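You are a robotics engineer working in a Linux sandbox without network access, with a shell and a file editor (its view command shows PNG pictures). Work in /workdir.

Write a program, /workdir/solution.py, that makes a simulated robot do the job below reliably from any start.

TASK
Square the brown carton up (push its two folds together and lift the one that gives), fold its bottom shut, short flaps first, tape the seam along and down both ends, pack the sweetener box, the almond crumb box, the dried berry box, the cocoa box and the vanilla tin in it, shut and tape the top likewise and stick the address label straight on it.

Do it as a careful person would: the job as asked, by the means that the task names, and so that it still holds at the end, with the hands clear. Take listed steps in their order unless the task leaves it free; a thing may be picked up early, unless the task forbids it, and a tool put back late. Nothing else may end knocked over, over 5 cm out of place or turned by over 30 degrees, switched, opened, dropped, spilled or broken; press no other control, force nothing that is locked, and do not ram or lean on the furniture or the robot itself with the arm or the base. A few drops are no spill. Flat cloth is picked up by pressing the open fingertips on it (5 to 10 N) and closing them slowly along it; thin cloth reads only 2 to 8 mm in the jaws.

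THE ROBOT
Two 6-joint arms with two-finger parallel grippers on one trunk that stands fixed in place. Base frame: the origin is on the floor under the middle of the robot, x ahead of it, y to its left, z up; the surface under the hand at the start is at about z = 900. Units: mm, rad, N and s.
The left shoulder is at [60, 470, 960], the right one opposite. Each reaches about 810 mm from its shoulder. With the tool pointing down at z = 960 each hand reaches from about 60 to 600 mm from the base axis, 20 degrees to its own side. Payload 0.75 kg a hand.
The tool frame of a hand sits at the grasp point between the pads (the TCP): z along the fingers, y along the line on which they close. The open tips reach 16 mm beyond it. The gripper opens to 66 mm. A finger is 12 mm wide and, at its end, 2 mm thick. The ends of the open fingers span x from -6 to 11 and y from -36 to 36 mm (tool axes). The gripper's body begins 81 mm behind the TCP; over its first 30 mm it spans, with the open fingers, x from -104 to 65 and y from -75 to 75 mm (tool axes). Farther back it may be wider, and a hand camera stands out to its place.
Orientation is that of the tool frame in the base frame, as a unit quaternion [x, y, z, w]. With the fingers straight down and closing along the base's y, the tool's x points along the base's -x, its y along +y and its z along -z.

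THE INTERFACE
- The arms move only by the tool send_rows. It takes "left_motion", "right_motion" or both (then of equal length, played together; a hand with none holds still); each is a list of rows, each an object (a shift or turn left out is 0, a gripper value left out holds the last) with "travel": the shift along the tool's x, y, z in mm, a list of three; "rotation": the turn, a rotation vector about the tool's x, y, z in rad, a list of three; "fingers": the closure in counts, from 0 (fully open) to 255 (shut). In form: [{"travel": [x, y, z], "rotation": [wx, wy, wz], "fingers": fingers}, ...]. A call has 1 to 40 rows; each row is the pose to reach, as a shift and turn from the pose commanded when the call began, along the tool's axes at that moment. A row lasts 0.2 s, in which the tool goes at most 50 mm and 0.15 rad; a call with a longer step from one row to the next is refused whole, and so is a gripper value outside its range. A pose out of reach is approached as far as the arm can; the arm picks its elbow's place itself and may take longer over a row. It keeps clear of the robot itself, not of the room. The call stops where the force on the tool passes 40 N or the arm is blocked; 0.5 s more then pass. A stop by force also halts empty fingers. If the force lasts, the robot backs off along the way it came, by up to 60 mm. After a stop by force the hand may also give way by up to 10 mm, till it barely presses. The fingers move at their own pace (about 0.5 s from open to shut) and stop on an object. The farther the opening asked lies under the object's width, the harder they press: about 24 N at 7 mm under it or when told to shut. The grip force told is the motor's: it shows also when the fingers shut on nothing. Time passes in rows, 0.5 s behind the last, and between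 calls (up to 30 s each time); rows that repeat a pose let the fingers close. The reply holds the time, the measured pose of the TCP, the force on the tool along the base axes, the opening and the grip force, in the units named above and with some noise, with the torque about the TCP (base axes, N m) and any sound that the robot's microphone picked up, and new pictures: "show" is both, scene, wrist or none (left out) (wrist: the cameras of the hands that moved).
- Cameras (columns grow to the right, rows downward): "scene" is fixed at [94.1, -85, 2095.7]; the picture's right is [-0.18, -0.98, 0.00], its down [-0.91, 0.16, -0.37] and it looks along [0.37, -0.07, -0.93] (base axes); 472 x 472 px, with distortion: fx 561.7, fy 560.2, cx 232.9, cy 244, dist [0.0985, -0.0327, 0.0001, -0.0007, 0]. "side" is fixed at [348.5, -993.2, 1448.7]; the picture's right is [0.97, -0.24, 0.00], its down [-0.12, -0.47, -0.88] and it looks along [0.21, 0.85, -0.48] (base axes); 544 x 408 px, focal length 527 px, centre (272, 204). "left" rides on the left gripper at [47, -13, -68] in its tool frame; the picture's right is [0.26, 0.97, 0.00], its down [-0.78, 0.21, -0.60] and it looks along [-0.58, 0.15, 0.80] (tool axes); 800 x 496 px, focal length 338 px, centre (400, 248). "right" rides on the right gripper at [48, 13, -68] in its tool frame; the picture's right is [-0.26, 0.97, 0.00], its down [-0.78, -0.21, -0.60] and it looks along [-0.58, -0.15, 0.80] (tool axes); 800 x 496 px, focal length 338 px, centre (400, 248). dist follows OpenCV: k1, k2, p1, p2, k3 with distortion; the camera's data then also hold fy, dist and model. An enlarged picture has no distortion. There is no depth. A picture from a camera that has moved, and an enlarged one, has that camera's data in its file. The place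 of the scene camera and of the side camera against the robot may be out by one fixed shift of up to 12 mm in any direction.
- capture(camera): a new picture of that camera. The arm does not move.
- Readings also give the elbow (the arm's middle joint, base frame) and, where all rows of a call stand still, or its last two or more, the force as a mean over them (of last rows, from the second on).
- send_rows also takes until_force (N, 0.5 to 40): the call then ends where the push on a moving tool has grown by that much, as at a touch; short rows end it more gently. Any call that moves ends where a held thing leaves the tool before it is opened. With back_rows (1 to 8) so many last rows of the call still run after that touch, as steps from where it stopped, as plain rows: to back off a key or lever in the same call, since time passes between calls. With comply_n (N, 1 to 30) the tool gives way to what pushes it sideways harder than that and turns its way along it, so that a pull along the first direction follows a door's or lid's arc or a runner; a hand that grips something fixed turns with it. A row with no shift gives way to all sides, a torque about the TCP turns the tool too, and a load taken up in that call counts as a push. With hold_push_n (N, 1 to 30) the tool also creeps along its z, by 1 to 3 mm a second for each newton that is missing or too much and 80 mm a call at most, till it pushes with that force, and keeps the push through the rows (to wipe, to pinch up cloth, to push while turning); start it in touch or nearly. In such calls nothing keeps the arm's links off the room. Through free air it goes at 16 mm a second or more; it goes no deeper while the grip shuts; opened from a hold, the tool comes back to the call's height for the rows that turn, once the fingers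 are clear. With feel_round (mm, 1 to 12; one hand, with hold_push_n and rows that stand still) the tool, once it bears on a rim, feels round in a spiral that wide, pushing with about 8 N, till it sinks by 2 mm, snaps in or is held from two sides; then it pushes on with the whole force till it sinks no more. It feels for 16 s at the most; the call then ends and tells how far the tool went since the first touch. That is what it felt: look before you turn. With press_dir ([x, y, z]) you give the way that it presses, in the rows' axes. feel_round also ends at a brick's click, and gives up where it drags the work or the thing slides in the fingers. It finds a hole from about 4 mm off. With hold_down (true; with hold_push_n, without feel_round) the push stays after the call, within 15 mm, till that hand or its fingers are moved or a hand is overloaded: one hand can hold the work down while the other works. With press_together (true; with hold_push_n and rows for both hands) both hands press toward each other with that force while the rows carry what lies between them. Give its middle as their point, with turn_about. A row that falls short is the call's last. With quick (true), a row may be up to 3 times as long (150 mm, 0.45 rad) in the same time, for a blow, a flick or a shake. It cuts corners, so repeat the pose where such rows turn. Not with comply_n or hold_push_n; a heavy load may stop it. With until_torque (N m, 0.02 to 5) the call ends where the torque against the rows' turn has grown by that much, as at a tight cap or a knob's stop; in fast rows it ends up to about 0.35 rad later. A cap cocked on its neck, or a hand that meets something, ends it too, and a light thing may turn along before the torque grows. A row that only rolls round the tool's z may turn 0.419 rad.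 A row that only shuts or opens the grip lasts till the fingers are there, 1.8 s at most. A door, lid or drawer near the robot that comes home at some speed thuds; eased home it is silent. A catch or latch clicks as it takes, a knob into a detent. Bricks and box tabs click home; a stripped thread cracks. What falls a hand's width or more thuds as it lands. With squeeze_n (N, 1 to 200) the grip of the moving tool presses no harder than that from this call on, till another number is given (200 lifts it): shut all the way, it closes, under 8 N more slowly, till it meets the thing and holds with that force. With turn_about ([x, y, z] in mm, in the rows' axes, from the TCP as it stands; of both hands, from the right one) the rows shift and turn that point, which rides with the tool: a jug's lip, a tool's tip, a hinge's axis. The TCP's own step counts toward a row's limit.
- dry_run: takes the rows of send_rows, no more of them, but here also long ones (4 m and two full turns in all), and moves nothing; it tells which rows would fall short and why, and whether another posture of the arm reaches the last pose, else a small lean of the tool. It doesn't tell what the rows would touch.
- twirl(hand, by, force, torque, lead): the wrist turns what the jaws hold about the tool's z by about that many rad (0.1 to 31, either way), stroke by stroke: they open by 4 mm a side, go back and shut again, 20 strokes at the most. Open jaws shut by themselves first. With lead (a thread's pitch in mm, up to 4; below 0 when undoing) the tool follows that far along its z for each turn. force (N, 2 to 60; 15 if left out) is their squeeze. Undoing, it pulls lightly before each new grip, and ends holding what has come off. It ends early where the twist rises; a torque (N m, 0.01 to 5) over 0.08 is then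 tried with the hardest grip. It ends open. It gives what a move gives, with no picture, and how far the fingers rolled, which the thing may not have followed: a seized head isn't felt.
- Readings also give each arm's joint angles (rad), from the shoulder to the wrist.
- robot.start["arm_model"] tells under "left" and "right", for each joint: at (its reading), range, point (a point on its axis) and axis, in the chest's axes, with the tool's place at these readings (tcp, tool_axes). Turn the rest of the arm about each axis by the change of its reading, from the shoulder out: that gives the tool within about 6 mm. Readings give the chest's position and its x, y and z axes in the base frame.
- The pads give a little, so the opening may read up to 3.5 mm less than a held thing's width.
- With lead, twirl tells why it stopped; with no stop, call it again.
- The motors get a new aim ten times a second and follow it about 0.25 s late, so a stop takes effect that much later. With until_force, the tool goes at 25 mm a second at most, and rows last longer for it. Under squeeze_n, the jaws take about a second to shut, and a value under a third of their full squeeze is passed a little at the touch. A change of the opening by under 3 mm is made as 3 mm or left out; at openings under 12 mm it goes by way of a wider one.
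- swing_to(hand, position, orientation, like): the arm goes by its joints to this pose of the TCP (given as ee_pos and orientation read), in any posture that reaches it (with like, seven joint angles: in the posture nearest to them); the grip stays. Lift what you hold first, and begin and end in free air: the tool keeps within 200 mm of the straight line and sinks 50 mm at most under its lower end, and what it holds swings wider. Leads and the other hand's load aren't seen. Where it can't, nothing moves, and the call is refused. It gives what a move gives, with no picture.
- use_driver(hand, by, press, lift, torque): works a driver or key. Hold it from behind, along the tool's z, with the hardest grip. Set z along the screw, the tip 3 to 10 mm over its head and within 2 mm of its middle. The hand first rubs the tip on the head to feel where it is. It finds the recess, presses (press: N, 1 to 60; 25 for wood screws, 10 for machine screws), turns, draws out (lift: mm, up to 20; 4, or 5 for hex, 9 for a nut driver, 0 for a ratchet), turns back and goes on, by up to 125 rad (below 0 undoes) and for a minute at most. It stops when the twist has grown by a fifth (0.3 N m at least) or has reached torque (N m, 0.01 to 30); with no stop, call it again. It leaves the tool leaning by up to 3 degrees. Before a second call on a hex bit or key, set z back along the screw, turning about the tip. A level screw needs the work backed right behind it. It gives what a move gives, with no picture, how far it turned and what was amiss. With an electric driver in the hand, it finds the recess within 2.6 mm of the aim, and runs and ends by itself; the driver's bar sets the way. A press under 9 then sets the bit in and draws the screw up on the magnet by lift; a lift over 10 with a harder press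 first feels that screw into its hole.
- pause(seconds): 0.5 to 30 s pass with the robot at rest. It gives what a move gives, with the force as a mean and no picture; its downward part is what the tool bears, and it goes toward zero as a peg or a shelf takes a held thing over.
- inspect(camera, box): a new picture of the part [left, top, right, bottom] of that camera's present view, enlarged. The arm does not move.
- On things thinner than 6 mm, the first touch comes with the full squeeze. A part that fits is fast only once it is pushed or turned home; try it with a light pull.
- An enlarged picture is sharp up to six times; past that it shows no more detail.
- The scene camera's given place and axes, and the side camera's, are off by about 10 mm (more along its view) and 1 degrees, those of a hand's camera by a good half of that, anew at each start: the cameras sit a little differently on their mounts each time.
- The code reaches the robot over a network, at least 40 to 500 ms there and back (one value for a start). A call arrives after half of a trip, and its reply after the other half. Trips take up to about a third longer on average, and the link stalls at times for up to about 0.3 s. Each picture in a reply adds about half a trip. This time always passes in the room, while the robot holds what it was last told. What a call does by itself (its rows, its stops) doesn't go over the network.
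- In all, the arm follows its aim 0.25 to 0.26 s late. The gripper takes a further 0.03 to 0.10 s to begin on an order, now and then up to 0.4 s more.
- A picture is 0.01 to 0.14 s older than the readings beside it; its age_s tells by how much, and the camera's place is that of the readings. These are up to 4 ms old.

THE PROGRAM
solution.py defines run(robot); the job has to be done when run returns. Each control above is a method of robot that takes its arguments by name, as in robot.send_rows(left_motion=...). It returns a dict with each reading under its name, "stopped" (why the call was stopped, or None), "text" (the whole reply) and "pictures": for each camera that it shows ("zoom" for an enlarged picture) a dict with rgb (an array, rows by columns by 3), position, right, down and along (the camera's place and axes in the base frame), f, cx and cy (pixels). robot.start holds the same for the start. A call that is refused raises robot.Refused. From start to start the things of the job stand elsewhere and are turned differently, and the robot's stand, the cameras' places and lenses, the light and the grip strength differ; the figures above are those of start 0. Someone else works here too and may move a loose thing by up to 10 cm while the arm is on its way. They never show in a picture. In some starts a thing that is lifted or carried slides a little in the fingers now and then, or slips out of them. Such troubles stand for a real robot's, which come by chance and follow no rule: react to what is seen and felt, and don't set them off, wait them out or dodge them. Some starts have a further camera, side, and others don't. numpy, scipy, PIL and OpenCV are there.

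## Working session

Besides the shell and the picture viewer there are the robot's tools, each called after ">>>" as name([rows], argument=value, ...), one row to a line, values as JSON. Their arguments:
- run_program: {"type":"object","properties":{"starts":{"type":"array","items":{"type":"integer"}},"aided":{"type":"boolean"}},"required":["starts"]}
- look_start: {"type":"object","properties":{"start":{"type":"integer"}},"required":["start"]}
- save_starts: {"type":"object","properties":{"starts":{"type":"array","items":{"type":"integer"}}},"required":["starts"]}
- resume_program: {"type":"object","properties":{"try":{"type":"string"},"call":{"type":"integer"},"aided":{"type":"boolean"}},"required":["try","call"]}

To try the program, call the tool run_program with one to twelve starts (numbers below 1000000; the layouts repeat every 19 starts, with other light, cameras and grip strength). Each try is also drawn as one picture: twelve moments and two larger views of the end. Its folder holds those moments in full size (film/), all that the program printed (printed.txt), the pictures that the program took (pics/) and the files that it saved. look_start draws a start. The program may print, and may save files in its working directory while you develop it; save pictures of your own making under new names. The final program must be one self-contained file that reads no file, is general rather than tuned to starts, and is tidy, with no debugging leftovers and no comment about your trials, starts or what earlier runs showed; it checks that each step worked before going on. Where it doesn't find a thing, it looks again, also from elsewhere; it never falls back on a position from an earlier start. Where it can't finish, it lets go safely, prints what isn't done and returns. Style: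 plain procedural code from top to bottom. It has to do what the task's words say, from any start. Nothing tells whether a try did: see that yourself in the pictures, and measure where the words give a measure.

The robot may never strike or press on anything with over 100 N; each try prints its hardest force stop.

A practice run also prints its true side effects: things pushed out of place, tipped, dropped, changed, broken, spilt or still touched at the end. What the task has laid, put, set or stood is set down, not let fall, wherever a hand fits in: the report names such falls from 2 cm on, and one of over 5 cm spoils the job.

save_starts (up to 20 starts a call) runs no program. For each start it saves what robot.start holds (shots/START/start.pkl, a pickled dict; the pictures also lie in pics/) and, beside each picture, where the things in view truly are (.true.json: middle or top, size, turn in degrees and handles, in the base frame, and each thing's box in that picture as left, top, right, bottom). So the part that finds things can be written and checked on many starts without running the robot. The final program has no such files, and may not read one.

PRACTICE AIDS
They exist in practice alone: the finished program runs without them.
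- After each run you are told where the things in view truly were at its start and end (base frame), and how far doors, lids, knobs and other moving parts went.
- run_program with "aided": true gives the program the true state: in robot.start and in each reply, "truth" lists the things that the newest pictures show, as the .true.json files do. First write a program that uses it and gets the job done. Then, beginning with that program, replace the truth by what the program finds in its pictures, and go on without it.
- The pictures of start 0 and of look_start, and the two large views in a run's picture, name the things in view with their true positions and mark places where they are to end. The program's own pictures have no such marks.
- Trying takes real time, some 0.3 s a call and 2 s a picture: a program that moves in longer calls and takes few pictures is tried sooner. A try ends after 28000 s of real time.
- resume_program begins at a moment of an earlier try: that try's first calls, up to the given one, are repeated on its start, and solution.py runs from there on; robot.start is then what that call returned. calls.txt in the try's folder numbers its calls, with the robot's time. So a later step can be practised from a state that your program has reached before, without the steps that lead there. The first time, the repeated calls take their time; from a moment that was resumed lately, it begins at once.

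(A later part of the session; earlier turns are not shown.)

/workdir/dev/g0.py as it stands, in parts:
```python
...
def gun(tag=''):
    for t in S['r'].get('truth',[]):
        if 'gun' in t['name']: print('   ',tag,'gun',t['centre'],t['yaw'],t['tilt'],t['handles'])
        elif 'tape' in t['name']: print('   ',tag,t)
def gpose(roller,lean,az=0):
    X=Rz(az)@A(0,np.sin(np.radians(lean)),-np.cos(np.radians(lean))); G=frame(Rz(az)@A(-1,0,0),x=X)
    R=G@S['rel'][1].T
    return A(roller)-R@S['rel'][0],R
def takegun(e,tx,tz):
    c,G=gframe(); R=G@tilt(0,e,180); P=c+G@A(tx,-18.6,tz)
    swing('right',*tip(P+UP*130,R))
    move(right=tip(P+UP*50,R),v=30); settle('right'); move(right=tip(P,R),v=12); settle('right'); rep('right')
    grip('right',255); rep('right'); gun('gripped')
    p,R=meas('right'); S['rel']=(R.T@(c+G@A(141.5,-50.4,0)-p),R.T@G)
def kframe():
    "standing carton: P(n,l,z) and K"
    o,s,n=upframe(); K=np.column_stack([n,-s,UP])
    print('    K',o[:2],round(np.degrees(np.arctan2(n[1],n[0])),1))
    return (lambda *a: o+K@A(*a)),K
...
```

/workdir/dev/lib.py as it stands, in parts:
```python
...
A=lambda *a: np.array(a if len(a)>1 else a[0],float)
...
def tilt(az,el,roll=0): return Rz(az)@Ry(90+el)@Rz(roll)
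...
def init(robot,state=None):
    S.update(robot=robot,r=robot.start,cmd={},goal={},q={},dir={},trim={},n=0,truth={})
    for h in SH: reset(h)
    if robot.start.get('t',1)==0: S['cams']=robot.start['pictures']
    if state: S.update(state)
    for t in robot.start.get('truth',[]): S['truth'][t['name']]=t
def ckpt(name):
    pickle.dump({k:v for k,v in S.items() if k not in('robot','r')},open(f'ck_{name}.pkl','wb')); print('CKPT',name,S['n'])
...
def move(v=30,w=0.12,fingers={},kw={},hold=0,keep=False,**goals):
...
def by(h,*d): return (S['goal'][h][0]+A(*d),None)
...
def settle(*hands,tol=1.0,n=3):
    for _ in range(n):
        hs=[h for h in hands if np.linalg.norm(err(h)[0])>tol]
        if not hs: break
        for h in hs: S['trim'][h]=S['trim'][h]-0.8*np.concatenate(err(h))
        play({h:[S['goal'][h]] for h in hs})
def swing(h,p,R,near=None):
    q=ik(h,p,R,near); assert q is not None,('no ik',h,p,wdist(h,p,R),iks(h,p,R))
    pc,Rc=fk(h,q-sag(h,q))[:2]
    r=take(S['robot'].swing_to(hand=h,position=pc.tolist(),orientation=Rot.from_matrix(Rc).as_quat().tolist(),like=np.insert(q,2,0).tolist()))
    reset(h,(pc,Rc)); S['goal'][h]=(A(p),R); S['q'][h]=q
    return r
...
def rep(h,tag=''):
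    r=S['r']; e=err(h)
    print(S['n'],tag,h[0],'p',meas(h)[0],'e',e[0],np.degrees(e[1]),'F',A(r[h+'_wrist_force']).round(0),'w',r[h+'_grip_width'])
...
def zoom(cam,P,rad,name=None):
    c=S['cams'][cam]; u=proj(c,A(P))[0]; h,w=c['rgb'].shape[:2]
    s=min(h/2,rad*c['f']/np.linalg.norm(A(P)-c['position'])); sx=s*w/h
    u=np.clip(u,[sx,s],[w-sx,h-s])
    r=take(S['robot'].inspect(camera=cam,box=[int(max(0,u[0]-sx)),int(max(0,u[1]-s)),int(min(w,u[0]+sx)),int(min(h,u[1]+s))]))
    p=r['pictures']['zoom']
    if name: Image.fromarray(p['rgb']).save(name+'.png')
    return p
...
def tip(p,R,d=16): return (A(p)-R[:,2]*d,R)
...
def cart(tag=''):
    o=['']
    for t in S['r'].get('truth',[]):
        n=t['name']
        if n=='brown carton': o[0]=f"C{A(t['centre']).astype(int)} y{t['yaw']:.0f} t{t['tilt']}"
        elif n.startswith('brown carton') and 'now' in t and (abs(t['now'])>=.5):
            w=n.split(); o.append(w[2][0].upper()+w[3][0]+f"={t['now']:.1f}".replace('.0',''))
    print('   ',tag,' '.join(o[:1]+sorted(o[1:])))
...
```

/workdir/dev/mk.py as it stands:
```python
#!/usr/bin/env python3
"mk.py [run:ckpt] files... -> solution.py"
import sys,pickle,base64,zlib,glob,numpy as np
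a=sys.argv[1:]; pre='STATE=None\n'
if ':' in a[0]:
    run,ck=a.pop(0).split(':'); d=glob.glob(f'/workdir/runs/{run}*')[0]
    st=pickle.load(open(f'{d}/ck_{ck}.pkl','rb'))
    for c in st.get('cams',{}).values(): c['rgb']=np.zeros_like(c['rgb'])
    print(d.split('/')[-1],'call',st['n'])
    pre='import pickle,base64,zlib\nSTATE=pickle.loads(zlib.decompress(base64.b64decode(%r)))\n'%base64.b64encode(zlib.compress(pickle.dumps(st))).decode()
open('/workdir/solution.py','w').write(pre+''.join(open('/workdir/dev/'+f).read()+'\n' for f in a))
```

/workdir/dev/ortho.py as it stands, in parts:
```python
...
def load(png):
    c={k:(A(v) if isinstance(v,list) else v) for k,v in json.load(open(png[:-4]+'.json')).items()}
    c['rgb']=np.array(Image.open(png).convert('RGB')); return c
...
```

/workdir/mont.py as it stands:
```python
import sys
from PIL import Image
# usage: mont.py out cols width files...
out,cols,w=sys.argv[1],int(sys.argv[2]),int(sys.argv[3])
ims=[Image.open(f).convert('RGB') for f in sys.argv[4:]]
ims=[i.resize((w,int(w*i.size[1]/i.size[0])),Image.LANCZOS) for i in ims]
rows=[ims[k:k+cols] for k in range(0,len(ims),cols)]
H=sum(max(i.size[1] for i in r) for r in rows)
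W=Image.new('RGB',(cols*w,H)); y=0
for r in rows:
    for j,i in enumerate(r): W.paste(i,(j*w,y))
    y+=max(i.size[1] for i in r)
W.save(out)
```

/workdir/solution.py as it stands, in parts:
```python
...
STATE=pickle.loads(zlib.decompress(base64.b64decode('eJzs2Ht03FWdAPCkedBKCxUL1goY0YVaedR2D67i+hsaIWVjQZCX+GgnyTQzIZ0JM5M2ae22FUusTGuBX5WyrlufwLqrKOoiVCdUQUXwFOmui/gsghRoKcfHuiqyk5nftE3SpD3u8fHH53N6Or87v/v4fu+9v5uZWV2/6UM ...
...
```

>>> resume_program(try="040_start16", call=135, aided=true)

```text
start 16: the program ran to its end; ended at 539 s after 23 calls; force stops 0; side effects: none; picture: runs/041_start16/film.png
truly, at the start (base frame, mm): brown carton middle [475.0, -195.0, 902.0], turned -90.0 degrees; sweetener box middle [560.0, 120.0, 932.0], turned -90.0 degrees; brown carton inside top [432.0, -195.0, 976.0], turned -90.0 degrees; almond crumb box middle [560.0, 40.0, 932.0], turned -90.0 degrees; dried berry box middle [385.0, 175.0, 931.0], turned -90.0 degrees; cocoa box middle [385.0, 265.0, 931.0], turned -90.0 degrees; vanilla tin middle [400.0, 80.0, 934.0], turned -90.0 degrees; address label middle [521.0, 250.0, 989.0], turned -90.0 degrees; brown carton left bottom flap middle [393.0, -162.0, 908.0], turned to 0.0 degrees (shut 90.0, open 0.0); brown carton front bottom flap middle [389.0, -195.0, 902.0], turned to 0.0 degrees (shut 90.0, open 0.0); brown carton left wall middle [475.0, -162.0, 908.0], turned to 2.0 degrees (shut 90.0, open 0.0); brown carton back bottom flap middle [389.0, -340.0, 911.0], turned to 0.0 degrees (shut 90.0, open 0.0); brown carton left top flap middle [556.0, -162.0, 908.0], turned to 0.0 degrees (shut 90.0, open 0.0); brown carton right bottom flap middle [393.0, -373.0, 904.0], turned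 to -0.0 degrees (shut 90.0, open 0.0); brown carton front top flap middle [560.0, -195.0, 902.0], turned to 0.0 degrees (shut 90.0, open 0.0); brown carton back wall middle [475.0, -340.0, 911.0], turned to 178.0 degrees (shut 90.0, open 0.0)
truly, at the end (base frame, mm): brown carton middle [307.0, -263.0, 1021.0], turned -71.0 degrees; sweetener box middle [560.0, 120.0, 932.0], turned -90.0 degrees; brown carton inside top [377.0, -239.0, 1064.0], turned -71.0 degrees; almond crumb box middle [560.0, 40.0, 932.0], turned -90.0 degrees; dried berry box middle [385.0, 175.0, 931.0], turned -90.0 degrees; cocoa box middle [385.0, 265.0, 931.0], turned -90.0 degrees; vanilla tin middle [400.0, 80.0, 934.0], turned -90.0 degrees; address label middle [521.0, 250.0, 989.0], turned -90.0 degrees; brown carton back bottom flap middle [419.0, -222.0, 1092.0], turned to 52.7 degrees (shut 90.0, open 0.0); brown carton left bottom flap middle [354.0, -171.0, 1065.0], turned to 91.1 degrees (shut 90.0, open 0.0); brown carton front bottom flap middle [335.0, -254.0, 1092.0], turned to 52.9 degrees (shut 90.0, open 0.0); brown carton left wall middle [342.0, -137.0, 1021.0], turned to 91.0 degrees (shut 90.0, open 0.0); brown carton back wall middle [446.0, -212.0, 1021.0], turned to 89.0 degrees (shut 90.0, open 0.0); brown carton right bottom flap middle [399.0, -304.0, 1067.0], turned to 87.9 degrees (shut 90.0, open 0.0); brown carton left top flap middle [342.0, -136.0, 940.0], turned to -0.9 degrees (shut 90.0, open 0.0); brown carton back top flap middle [446.0, -212.0, 936.0], turned to 0.7 degrees (shut 90.0, open 0.0)
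truly, parts that move: brown carton left bottom flap turns from 90 (shut) to 0 (open) degrees: 0 at the start, 0 to 150.8 on the way, 91.1 at the end; brown carton front bottom flap turns from 90 (shut) to 0 (open) degrees: 0 at the start, -0.7 to 90.3 on the way, 52.9 at the end; brown carton left wall turns from 90 (shut) to 0 (open) degrees: 2 at the start, 2 to 92.5 on the way, 91 at the end; brown carton back bottom flap turns from 90 (shut) to 0 (open) degrees: 0 at the start, -7.3 to 90.3 on the way, 52.7 at the end; brown carton left top flap turns from 90 (shut) to 0 (open) degrees: 0 at the start, -0.9 to 0 on the way, -0.9 at the end; brown carton right bottom flap turns from 90 (shut) to 0 (open) degrees: -0 at the start, -0 to 149.1 on the way, 87.9 at the end; brown carton front top flap turns from 90 (shut) to 0 (open) degrees: 0 at the start, 0 to 1.1 on the way, 1.1 at the end; brown carton back wall turns from 90 (shut) to 0 (open) degrees: 178 at the start, 87.5 to 178 on the way, 89 at the end
    K [ 398.5 -320.5] 21.6
    moved C[ 322 -259 1021] y-69 t90 Bb=-4.2 Bt=0.8 Bw=89.3 Fb=-0.6 Lb=91.1 Lw=90.7 Rb=85.3 Rw=90.7
CKPT moved 145
    K [ 391. -231.] 22.1
152  l p [ 282.2 -169.3 1136.7] e [-27.1  -9.8   6.3] [-0.7  0.3 -2.2] F [  0. -18.   9.] w 0.0
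152  r p [ 410.6 -147.1 1134.5] e [ 3.4 -0.7  2.8] [ 0.2 -0.6 -0.4] F [16.  6.  7.] w 0.0
     C[ 305 -265 1021] y-71 t90 Bb=23.6 Bt=-0.6 Bw=88.2 Fb=12.7 Lb=91.1 Lt=-0.9 Lw=91.8 Rb=85.5
153  l p [ 305.9 -160.  1127.8] e [-25.   -9.2  17.8] [-1.9 -0.1 -1.9] F [  0. -13.   9.] w 0.0
153  r p [ 390.  -155.9 1117.7] e [ 4.5 -0.7  6.4] [ 0.8 -1.1 -0.7] F [12.  5.  8.] w 0.0
     C[ 307 -263 1021] y-71 t90 Bb=47.5 Bt=1.2 Bw=89 Fb=34.5 Lb=91.1 Lt=-0.9 Lw=91 Rb=86.6
154  l p [ 328.7 -152.3 1096.2] e [-10.6  -4.9  15.8] [-1.8 -0.3 -0.7] F [  4. -13.   8.] w 0.0
154  r p [ 378.5 -157.5 1094.8] e [ 1.3  1.1 13.1] [ 1.4 -0.9 -0.4] F [9. 3. 8.] w 0.0
     C[ 307 -263 1021] y-71 t90 Bb=77.5 Bt=0.7 Bw=89 Fb=75.8 Lb=91.1 Lt=-0.9 Lw=91 Rb=89
156  l p [ 337.8 -147.  1082.9] e [-1.5  0.4 14.5] [-1.5 -0.3  0.3] F [ 4. -9.  6.] w 0.0
    held C[ 307 -263 1021] y-71 t90 Bb=90.2 Bt=0.7 Bw=89 Fb=90.3 Lb=91.1 Lt=-0.9 Lw=91 Rb=90
    free C[ 307 -263 1021] y-71 t90 Bb=52.7 Bt=0.7 Bw=89 Fb=52.9 Lb=91.1 Lt=-0.9 Lw=91 Rb=87.9
CKPT long 158
    K [ 376.5 -237.5] 20.1
```

```bash
cd /workdir/dev
cat > e15.py <<'E'
def run(robot):
    init(robot,STATE)
    P,K=kframe(); H=1070; psi=20
    move(right=by('right',0,0,40)); move(right=(A(380,-420,1210),None),left=by('left',-20,40,30))
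    takegun(50,-42,-21)
    move(right=by('right',0,0,170),v=20); gun('lifted')
    swing('right',*gpose(P(0,-190,H-20),0,psi)); gun('up')
    RL=K@tilt(-90,37,0)
    move(left=tip(P(0,85,H+55),RL),fingers={'left':0},v=20); settle('left')
    move(left=tip(P(0,85,H-5),RL),v=8); move(left=by('left',0,0,-20),keep=True); rep('left'); cart('held')
    move(right=gpose(P(0,-135,H-45),0,psi),v=15); settle('right'); gun(); ckpt('ready')
    zoom('side',P(0,-100,H),150,'s0')
    move(right=gpose(P(0,-102,H-45),0,psi),v=4,keep=True,hold=5); rep('right'); cart(); gun()
    zoom('side',P(0,-100,H),90,'s1')
    move(right=gpose(P(0,-102,H-5),0,psi),v=5,keep=True); rep('right'); cart(); ckpt('up')
    zoom('side',P(0,-100,H),90,'s2')
E
./mk.py 041:long lib.py g0.py g1.py e15.py; python3 dry.py
```

```text
041_start16 call 158
run : takegun(50,-42,-21)
takegun : c,G=gframe(); R=G@tilt(0,e,180); P=c+G@A(tx,-18.6,tz)
gframe : t=T('red tape gun'); return A(t['centre']),Rz(t['yaw'])
TypeError("'NoneType' object is not subscriptable")
```

```bash
cd /workdir/dev; python3 - <<'E'
import json,glob
for s in range(19):
    o={}
    for f in glob.glob(f'/workdir/shots/{s}/pics/*.true.json'):
        d=json.load(open(f)); d=d if isinstance(d,list) else d.get('things',d)
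        for t in d: o[t['name']]=t
    g=o.get('red tape gun'); c=o['brown carton']; w=o.get('sweetener box')
    print(s,'S',w and w['centre'][:2],'gun',g and (g['centre'][:2],g['yaw']),'carton',c['centre'][:2],c['yaw'])
E
sed -i "s/    takegun(50/    shot('scene'); S['truth'].setdefault('red tape gun',{'centre':[470,-530,929],'yaw':0}); print(T('red tape gun'))\n    takegun(50/" e15.py; ./mk.py 041:long lib.py g0.py g1.py e15.py; python3 dry.py
```

```text
0 S [610.0, 70.0] gun None carton [514.0, -238.0] -83.0
1 S [560.0, 20.0] gun None carton [464.0, -244.0] -109.0
2 S [560.0, 20.0] gun None carton [493.0, -273.0] -87.0
3 S [610.0, 70.0] gun None carton [523.0, -230.0] -79.0
4 S [610.0, 70.0] gun None carton [504.0, -224.0] -106.0
5 S [560.0, 20.0] gun None carton [482.0, -299.0] -89.0
6 S [560.0, 220.0] gun ([467.0, -423.0], 0.0) carton [412.0, -75.0] -95.0
7 S [560.0, 20.0] gun None carton [412.0, -304.0] -60.0
8 S [530.0, 5.0] gun None carton [494.0, -268.0] -84.0
9 S [560.0, 20.0] gun None carton [440.0, -281.0] -70.0
10 S [560.0, 120.0] gun None carton [417.0, -149.0] -79.0
11 S [560.0, 120.0] gun None carton [427.0, -237.0] -95.0
12 S [560.0, 120.0] gun None carton [458.0, -230.0] -77.0
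041_start16 call 158
dry ok 14 callsTraceback (most recent call last):
  File "<stdin>", line 7, in <module>
KeyError: 'brown carton'
```

```bash
cd /workdir; grep -h gun runs/025_start16/printed.txt runs/026_start16/printed.txt | head -5; sed -n '/^def run/,$p' runs/025_start16/solution.py
```

```text
     {'name': 'red tape gun', 'centre': [470.0, -550.0, 929.0], 'size': [307.0, 125.0, 58.0], 'yaw': 0.0, 'tilt': 0, 'foot_top_z': [900.0, 958.0], 'handles': [[376.0, -567.0, 929.0]]}
    gripped {'name': 'red tape gun', 'centre': [470.0, -550.0, 929.0], 'size': [307.0, 125.0, 58.0], 'yaw': 0.0, 'tilt': 0, 'foot_top_z': [900.0, 958.0], 'handles': [[376.0, -567.0, 929.0]]}
    lifted {'name': 'red tape gun', 'centre': [466.0, -546.0, 1016.0], 'size': [307.0, 125.0, 58.0], 'yaw': 3.0, 'tilt': 10, 'foot_top_z': [958.0, 1074.0], 'handles': [[375.0, -568.0, 1032.0]]}
CKPT gun 14
    move(right=gpose(A(475,-380,1000),35),v=25,w=.1); rep('right'); shot('right','w3'); gun('turned')
def run(robot):
    init(robot,STATE)
    move(right=(A(380,-600,1100),tilt(0,70,0)),v=45); shot('right','w0'); gun()
    c,G=gframe(); R=G@tilt(0,62,0); P=c+G@A(-48,-18.6,-20)
    move(right=tip(P-R[:,2]*70,R),v=30); settle('right'); move(right=tip(P,R),v=15); settle('right'); rep('right')
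    shot('right','w1')
    grip('right',255); rep('right'); gun('gripped')
    p,R=meas('right'); S['rel']=(R.T@(c+G@A(141.5,-50.4,0)-p),R.T@G)
    move(right=by('right',0,0,100),v=15); rep('right'); shot('right','w2'); gun('lifted')
    ckpt('gun')
    move(right=gpose(A(475,-380,1000),35),v=25,w=.1); rep('right'); shot('right','w3'); gun('turned')
    zoom('side',A(475,-420,1020),150,'s1'); gun()
    ckpt('turned')
def gpose(roller,lean,az=0):
    X=Rz(az)@A(0,np.sin(np.radians(lean)),-np.cos(np.radians(lean))); G=frame(Rz(az)@A(-1,0,0),x=X)
    R=G@S['rel'][1].T
    return A(roller)-R@S['rel'][0],R
```

```bash
cd /workdir/dev; sed -i "s/    shot('scene'); S\['truth'\].setdefault.*/    S['truth']['red tape gun']={'centre':[470,-550,929],'yaw':0}/" e15.py; ./mk.py 041:long lib.py g0.py g1.py e15.py; python3 dry.py
```

```text
041_start16 call 158
dry ok 14 calls
```

>>> resume_program(try="041_start16", call=158, aided=true)

```text
start 16: the program ran to its end; ended at 585 s after 25 calls; force stops 1, the hardest at 47 N; side effects: parcel back bottom is still touched; parcel front bottom is still touched; picture: runs/042_start16/film.png
truly, at the start (base frame, mm): brown carton middle [475.0, -195.0, 902.0], turned -90.0 degrees; sweetener box middle [560.0, 120.0, 932.0], turned -90.0 degrees; brown carton inside top [432.0, -195.0, 976.0], turned -90.0 degrees; almond crumb box middle [560.0, 40.0, 932.0], turned -90.0 degrees; dried berry box middle [385.0, 175.0, 931.0], turned -90.0 degrees; cocoa box middle [385.0, 265.0, 931.0], turned -90.0 degrees; vanilla tin middle [400.0, 80.0, 934.0], turned -90.0 degrees; address label middle [521.0, 250.0, 989.0], turned -90.0 degrees; brown carton left bottom flap middle [393.0, -162.0,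 908.0], turned to 0.0 degrees (shut 90.0, open 0.0); brown carton front bottom flap middle [389.0, -195.0, 902.0], turned to 0.0 degrees (shut 90.0, open 0.0); brown carton left wall middle [475.0, -162.0, 908.0], turned to 2.0 degrees (shut 90.0, open 0.0); brown carton back bottom flap middle [389.0, -340.0, 911.0], turned to 0.0 degrees (shut 90.0, open 0.0); brown carton left top flap middle [556.0, -162.0, 908.0], turned to 0.0 degrees (shut 90.0, open 0.0); brown carton right bottom flap middle [393.0, -373.0, 904.0], turned to -0.0 degrees (shut 90.0, open 0.0); brown carton front top flap middle [560.0, -195.0, 902.0], turned to 0.0 degrees (shut 90.0, open 0.0); brown carton back wall middle [475.0, -340.0, 911.0], turned to 178.0 degrees (shut 90.0, open 0.0)
truly, at the end (base frame, mm): brown carton middle [307.0, -263.0, 1021.0], turned -71.0 degrees; sweetener box middle [560.0, 120.0, 932.0], turned -90.0 degrees; brown carton inside top [377.0, -239.0, 1064.0], turned -71.0 degrees; almond crumb box middle [560.0, 40.0, 932.0], turned -90.0 degrees; dried berry box middle [385.0, 175.0, 931.0], turned -90.0 degrees; cocoa box middle [385.0, 265.0, 931.0], turned -90.0 degrees; vanilla tin middle [400.0, 80.0, 934.0], turned -90.0 degrees; address label middle [521.0, 250.0, 989.0], turned -90.0 degrees; brown carton left bottom flap middle [354.0, -171.0, 1065.0], turned to 91.1 degrees (shut 90.0, open 0.0); brown carton left wall middle [342.0, -137.0, 1021.0], turned to 91.0 degrees (shut 90.0, open 0.0); brown carton front bottom flap middle [341.0, -251.0, 1074.0], turned to 82.8 degrees (shut 90.0, open 0.0); brown carton back bottom flap middle [411.0, -224.0, 1070.0], turned to 89.3 degrees (shut 90.0, open 0.0); brown carton back wall middle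 [446.0, -212.0, 1021.0], turned to 89.0 degrees (shut 90.0, open 0.0); brown carton left top flap middle [341.0, -136.0, 940.0], turned to -0.9 degrees (shut 90.0, open 0.0); brown carton right bottom flap middle [399.0, -304.0, 1066.0], turned to 89.6 degrees (shut 90.0, open 0.0); brown carton front top flap middle [307.0, -263.0, 936.0], turned to 1.0 degrees (shut 90.0, open 0.0)
truly, parts that move: brown carton left bottom flap turns from 90 (shut) to 0 (open) degrees: 0 at the start, 0 to 91.3 on the way, 91.1 at the end; brown carton front bottom flap turns from 90 (shut) to 0 (open) degrees: 0 at the start, -0.6 to 90.3 on the way, 82.8 at the end; brown carton left wall turns from 90 (shut) to 0 (open) degrees: 2 at the start, 2 to 92.5 on the way, 91 at the end; brown carton back bottom flap turns from 90 (shut) to 0 (open) degrees: 0 at the start, -7.3 to 90.3 on the way, 89.3 at the end; brown carton left top flap turns from 90 (shut) to 0 (open) degrees: 0 at the start, -0.9 to 0 on the way, -0.9 at the end; brown carton right bottom flap turns from 90 (shut) to 0 (open) degrees: -0 at the start, -0 to 90 on the way, 89.6 at the end; brown carton front top flap turns from 90 (shut) to 0 (open) degrees: 0 at the start, 0 to 1.1 on the way, 1 at the end; brown carton back wall turns from 90 (shut) to 0 (open) degrees: 178 at the start, 87.5 to 178 on the way, 89 at the end
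    K [ 376.5 -237.5] 20.1
  STOP 167 stopped in row 1 (right hand): the force on the tool passed its limit at 47 N (the readings are from after the stop); the commanded pose is now the measured one
167  r p [ 435.1 -576.9  959.4] e [0. 0. 0.] [0. 0. 0.] F [0. 2. 2.] w 0.0
168  r p [ 435.  -577.2  961. ] e [-0.1 -0.3  1.6] [ 0.1 -0.3 -0.2] F [ 4. -0. -0.] w 0.0
    gripped gun [489.0, -559.0, 929.0] -1.0 0 [[395.0, -575.0, 929.0]]
    lifted gun [489.0, -559.0, 929.0] -1.0 0 [[395.0, -575.0, 929.0]]
176  l p [ 340.8 -147.7 1085.3] e [-2.  -2.  30.7] [-3.5 -1.4 -0.2] F [ 5. -9. 13.] w 65.9
    held C[ 307 -263 1021] y-71 t90 Bb=89 Bw=89 Fb=82.2 Ft=1 Lb=91.1 Lt=-0.9 Lw=91 Rb=89.6
CKPT ready 178
180  r p [ 390.5 -366.1 1200.6] e [ 1.  -0.1 -0.9] [ 0.   0.1 -0.2] F [ 6. -1.  6.] w 0.0
     C[ 307 -263 1021] y-71 t90 Bb=89.3 Bw=89 Fb=82.8 Lb=91.1 Lt=-0.9 Lw=91 Rb=89.6 Rw=91
182  r p [ 389.3 -365.9 1237.8] e [-0.2  0.1 -3.7] [ 0.   0.  -0.1] F [-5. -2. -6.] w 0.0
     C[ 307 -263 1021] y-71 t90 Bb=89.3 Bw=89 Fb=82.8 Ft=1 Lb=91.1 Lt=-0.9 Lw=91 Rb=89.6
CKPT up 182
```

```bash
cd /workdir; tail -26 runs/042_start16/calls.txt | head -12 | tr '\n' ';'; ls runs/042_start16/film | tr '\n' ' '; python3 mont.py pics/m.png 3 500 $(ls runs/042_start16/film/*.png | sed -n '2p;3p;4p;5p;6p') runs/042_start16/s0.png; sed -n '/^def run/,$p' runs/026_start16/solution.py
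```

```text
158 539.0 s send_rows;159 540.3 s send_rows;160 543.3 s send_rows;161 547.5 s swing_to;162 549.3 s send_rows;163 550.5 s send_rows;164 551.7 s send_rows;165 552.9 s send_rows;166 554.9 s send_rows;167 556.2 s send_rows;168 557.5 s send_rows;169 560.3 s send_rows;00_486s.png 01_486s.png 02_512s.png 03_512s.png 04_512s.png 05_539s.png 06_539s.png 07_568s.png 08_568s.png 09_568s.png 10_585s.png 11_585s.png def run(robot):
    init(robot,STATE)
    move(right=(A(380,-600,1100),tilt(0,70,0)),v=45); shot('right'); gun()
    for e,tx,tz in[(45,-42,-21),(28,-45,-19)]:
        takegun(e,tx,tz)
        zoom('side',A(400,-570,930),130,f's{e}')
        move(right=by('right',0,0,60),v=10); rep('right'); zoom('side',A(400,-570,980),130,f't{e}'); gun('lifted')
        ckpt(f'gun{e}')
        move(right=by('right',0,0,-60),v=10); grip('right',0); move(right=by('right',0,0,130),v=20); shot('right'); gun('down')
```

View /workdir/pics/m.png

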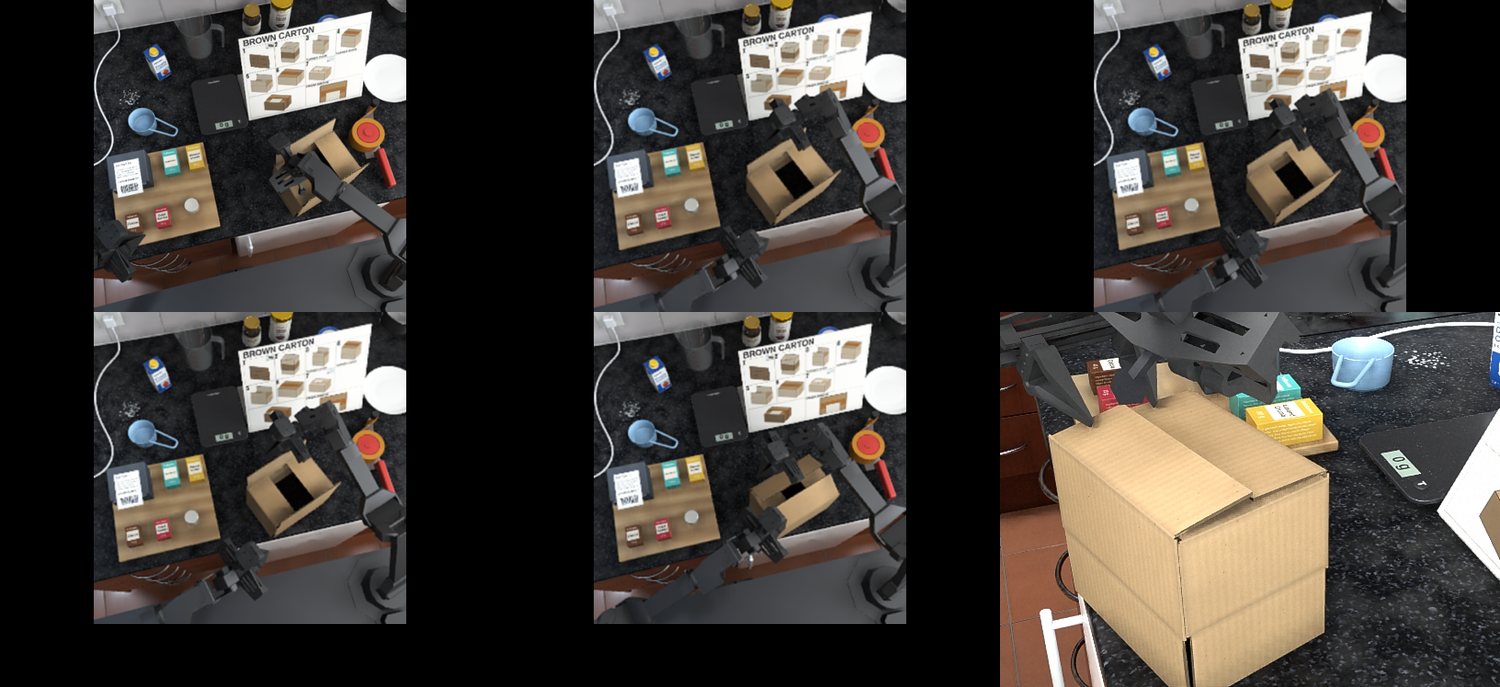

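```bash
cd /workdir; ls dev; wc -l dev/*.py
```

```text
c16.py
cams.py
dry.py
e1.py
e10.py
e11.py
e12.py
e13.py
e14.py
e15.py
e2.py
e3.py
e4.py
e5.py
e6.py
e7.py
e8.py
e9.py
fit_sag.py
g0.py
g1.py
hm.py
k1.py
lib.py
lib0.py
mk.py
mk.sh
ortho.py
sim.py
    4 dev/c16.py
    7 dev/cams.py
   29 dev/dry.py
   13 dev/e1.py
   13 dev/e10.py
   13 dev/e11.py
   21 dev/e12.py
    7 dev/e13.py
    4 dev/e14.py
   17 dev/e15.py
   16 dev/e2.py
   18 dev/e3.py
   12 dev/e4.py
   33 dev/e5.py
   29 dev/e6.py
   20 dev/e7.py
   23 dev/e8.py
   21 dev/e9.py
   22 dev/fit_sag.py
   31 dev/g0.py
   50 dev/g1.py
   15 dev/hm.py
   12 dev/k1.py
  240 dev/lib.py
  147 dev/lib0.py
   11 dev/mk.py
   16 dev/ortho.py
   28 dev/sim.py
  872 total
```

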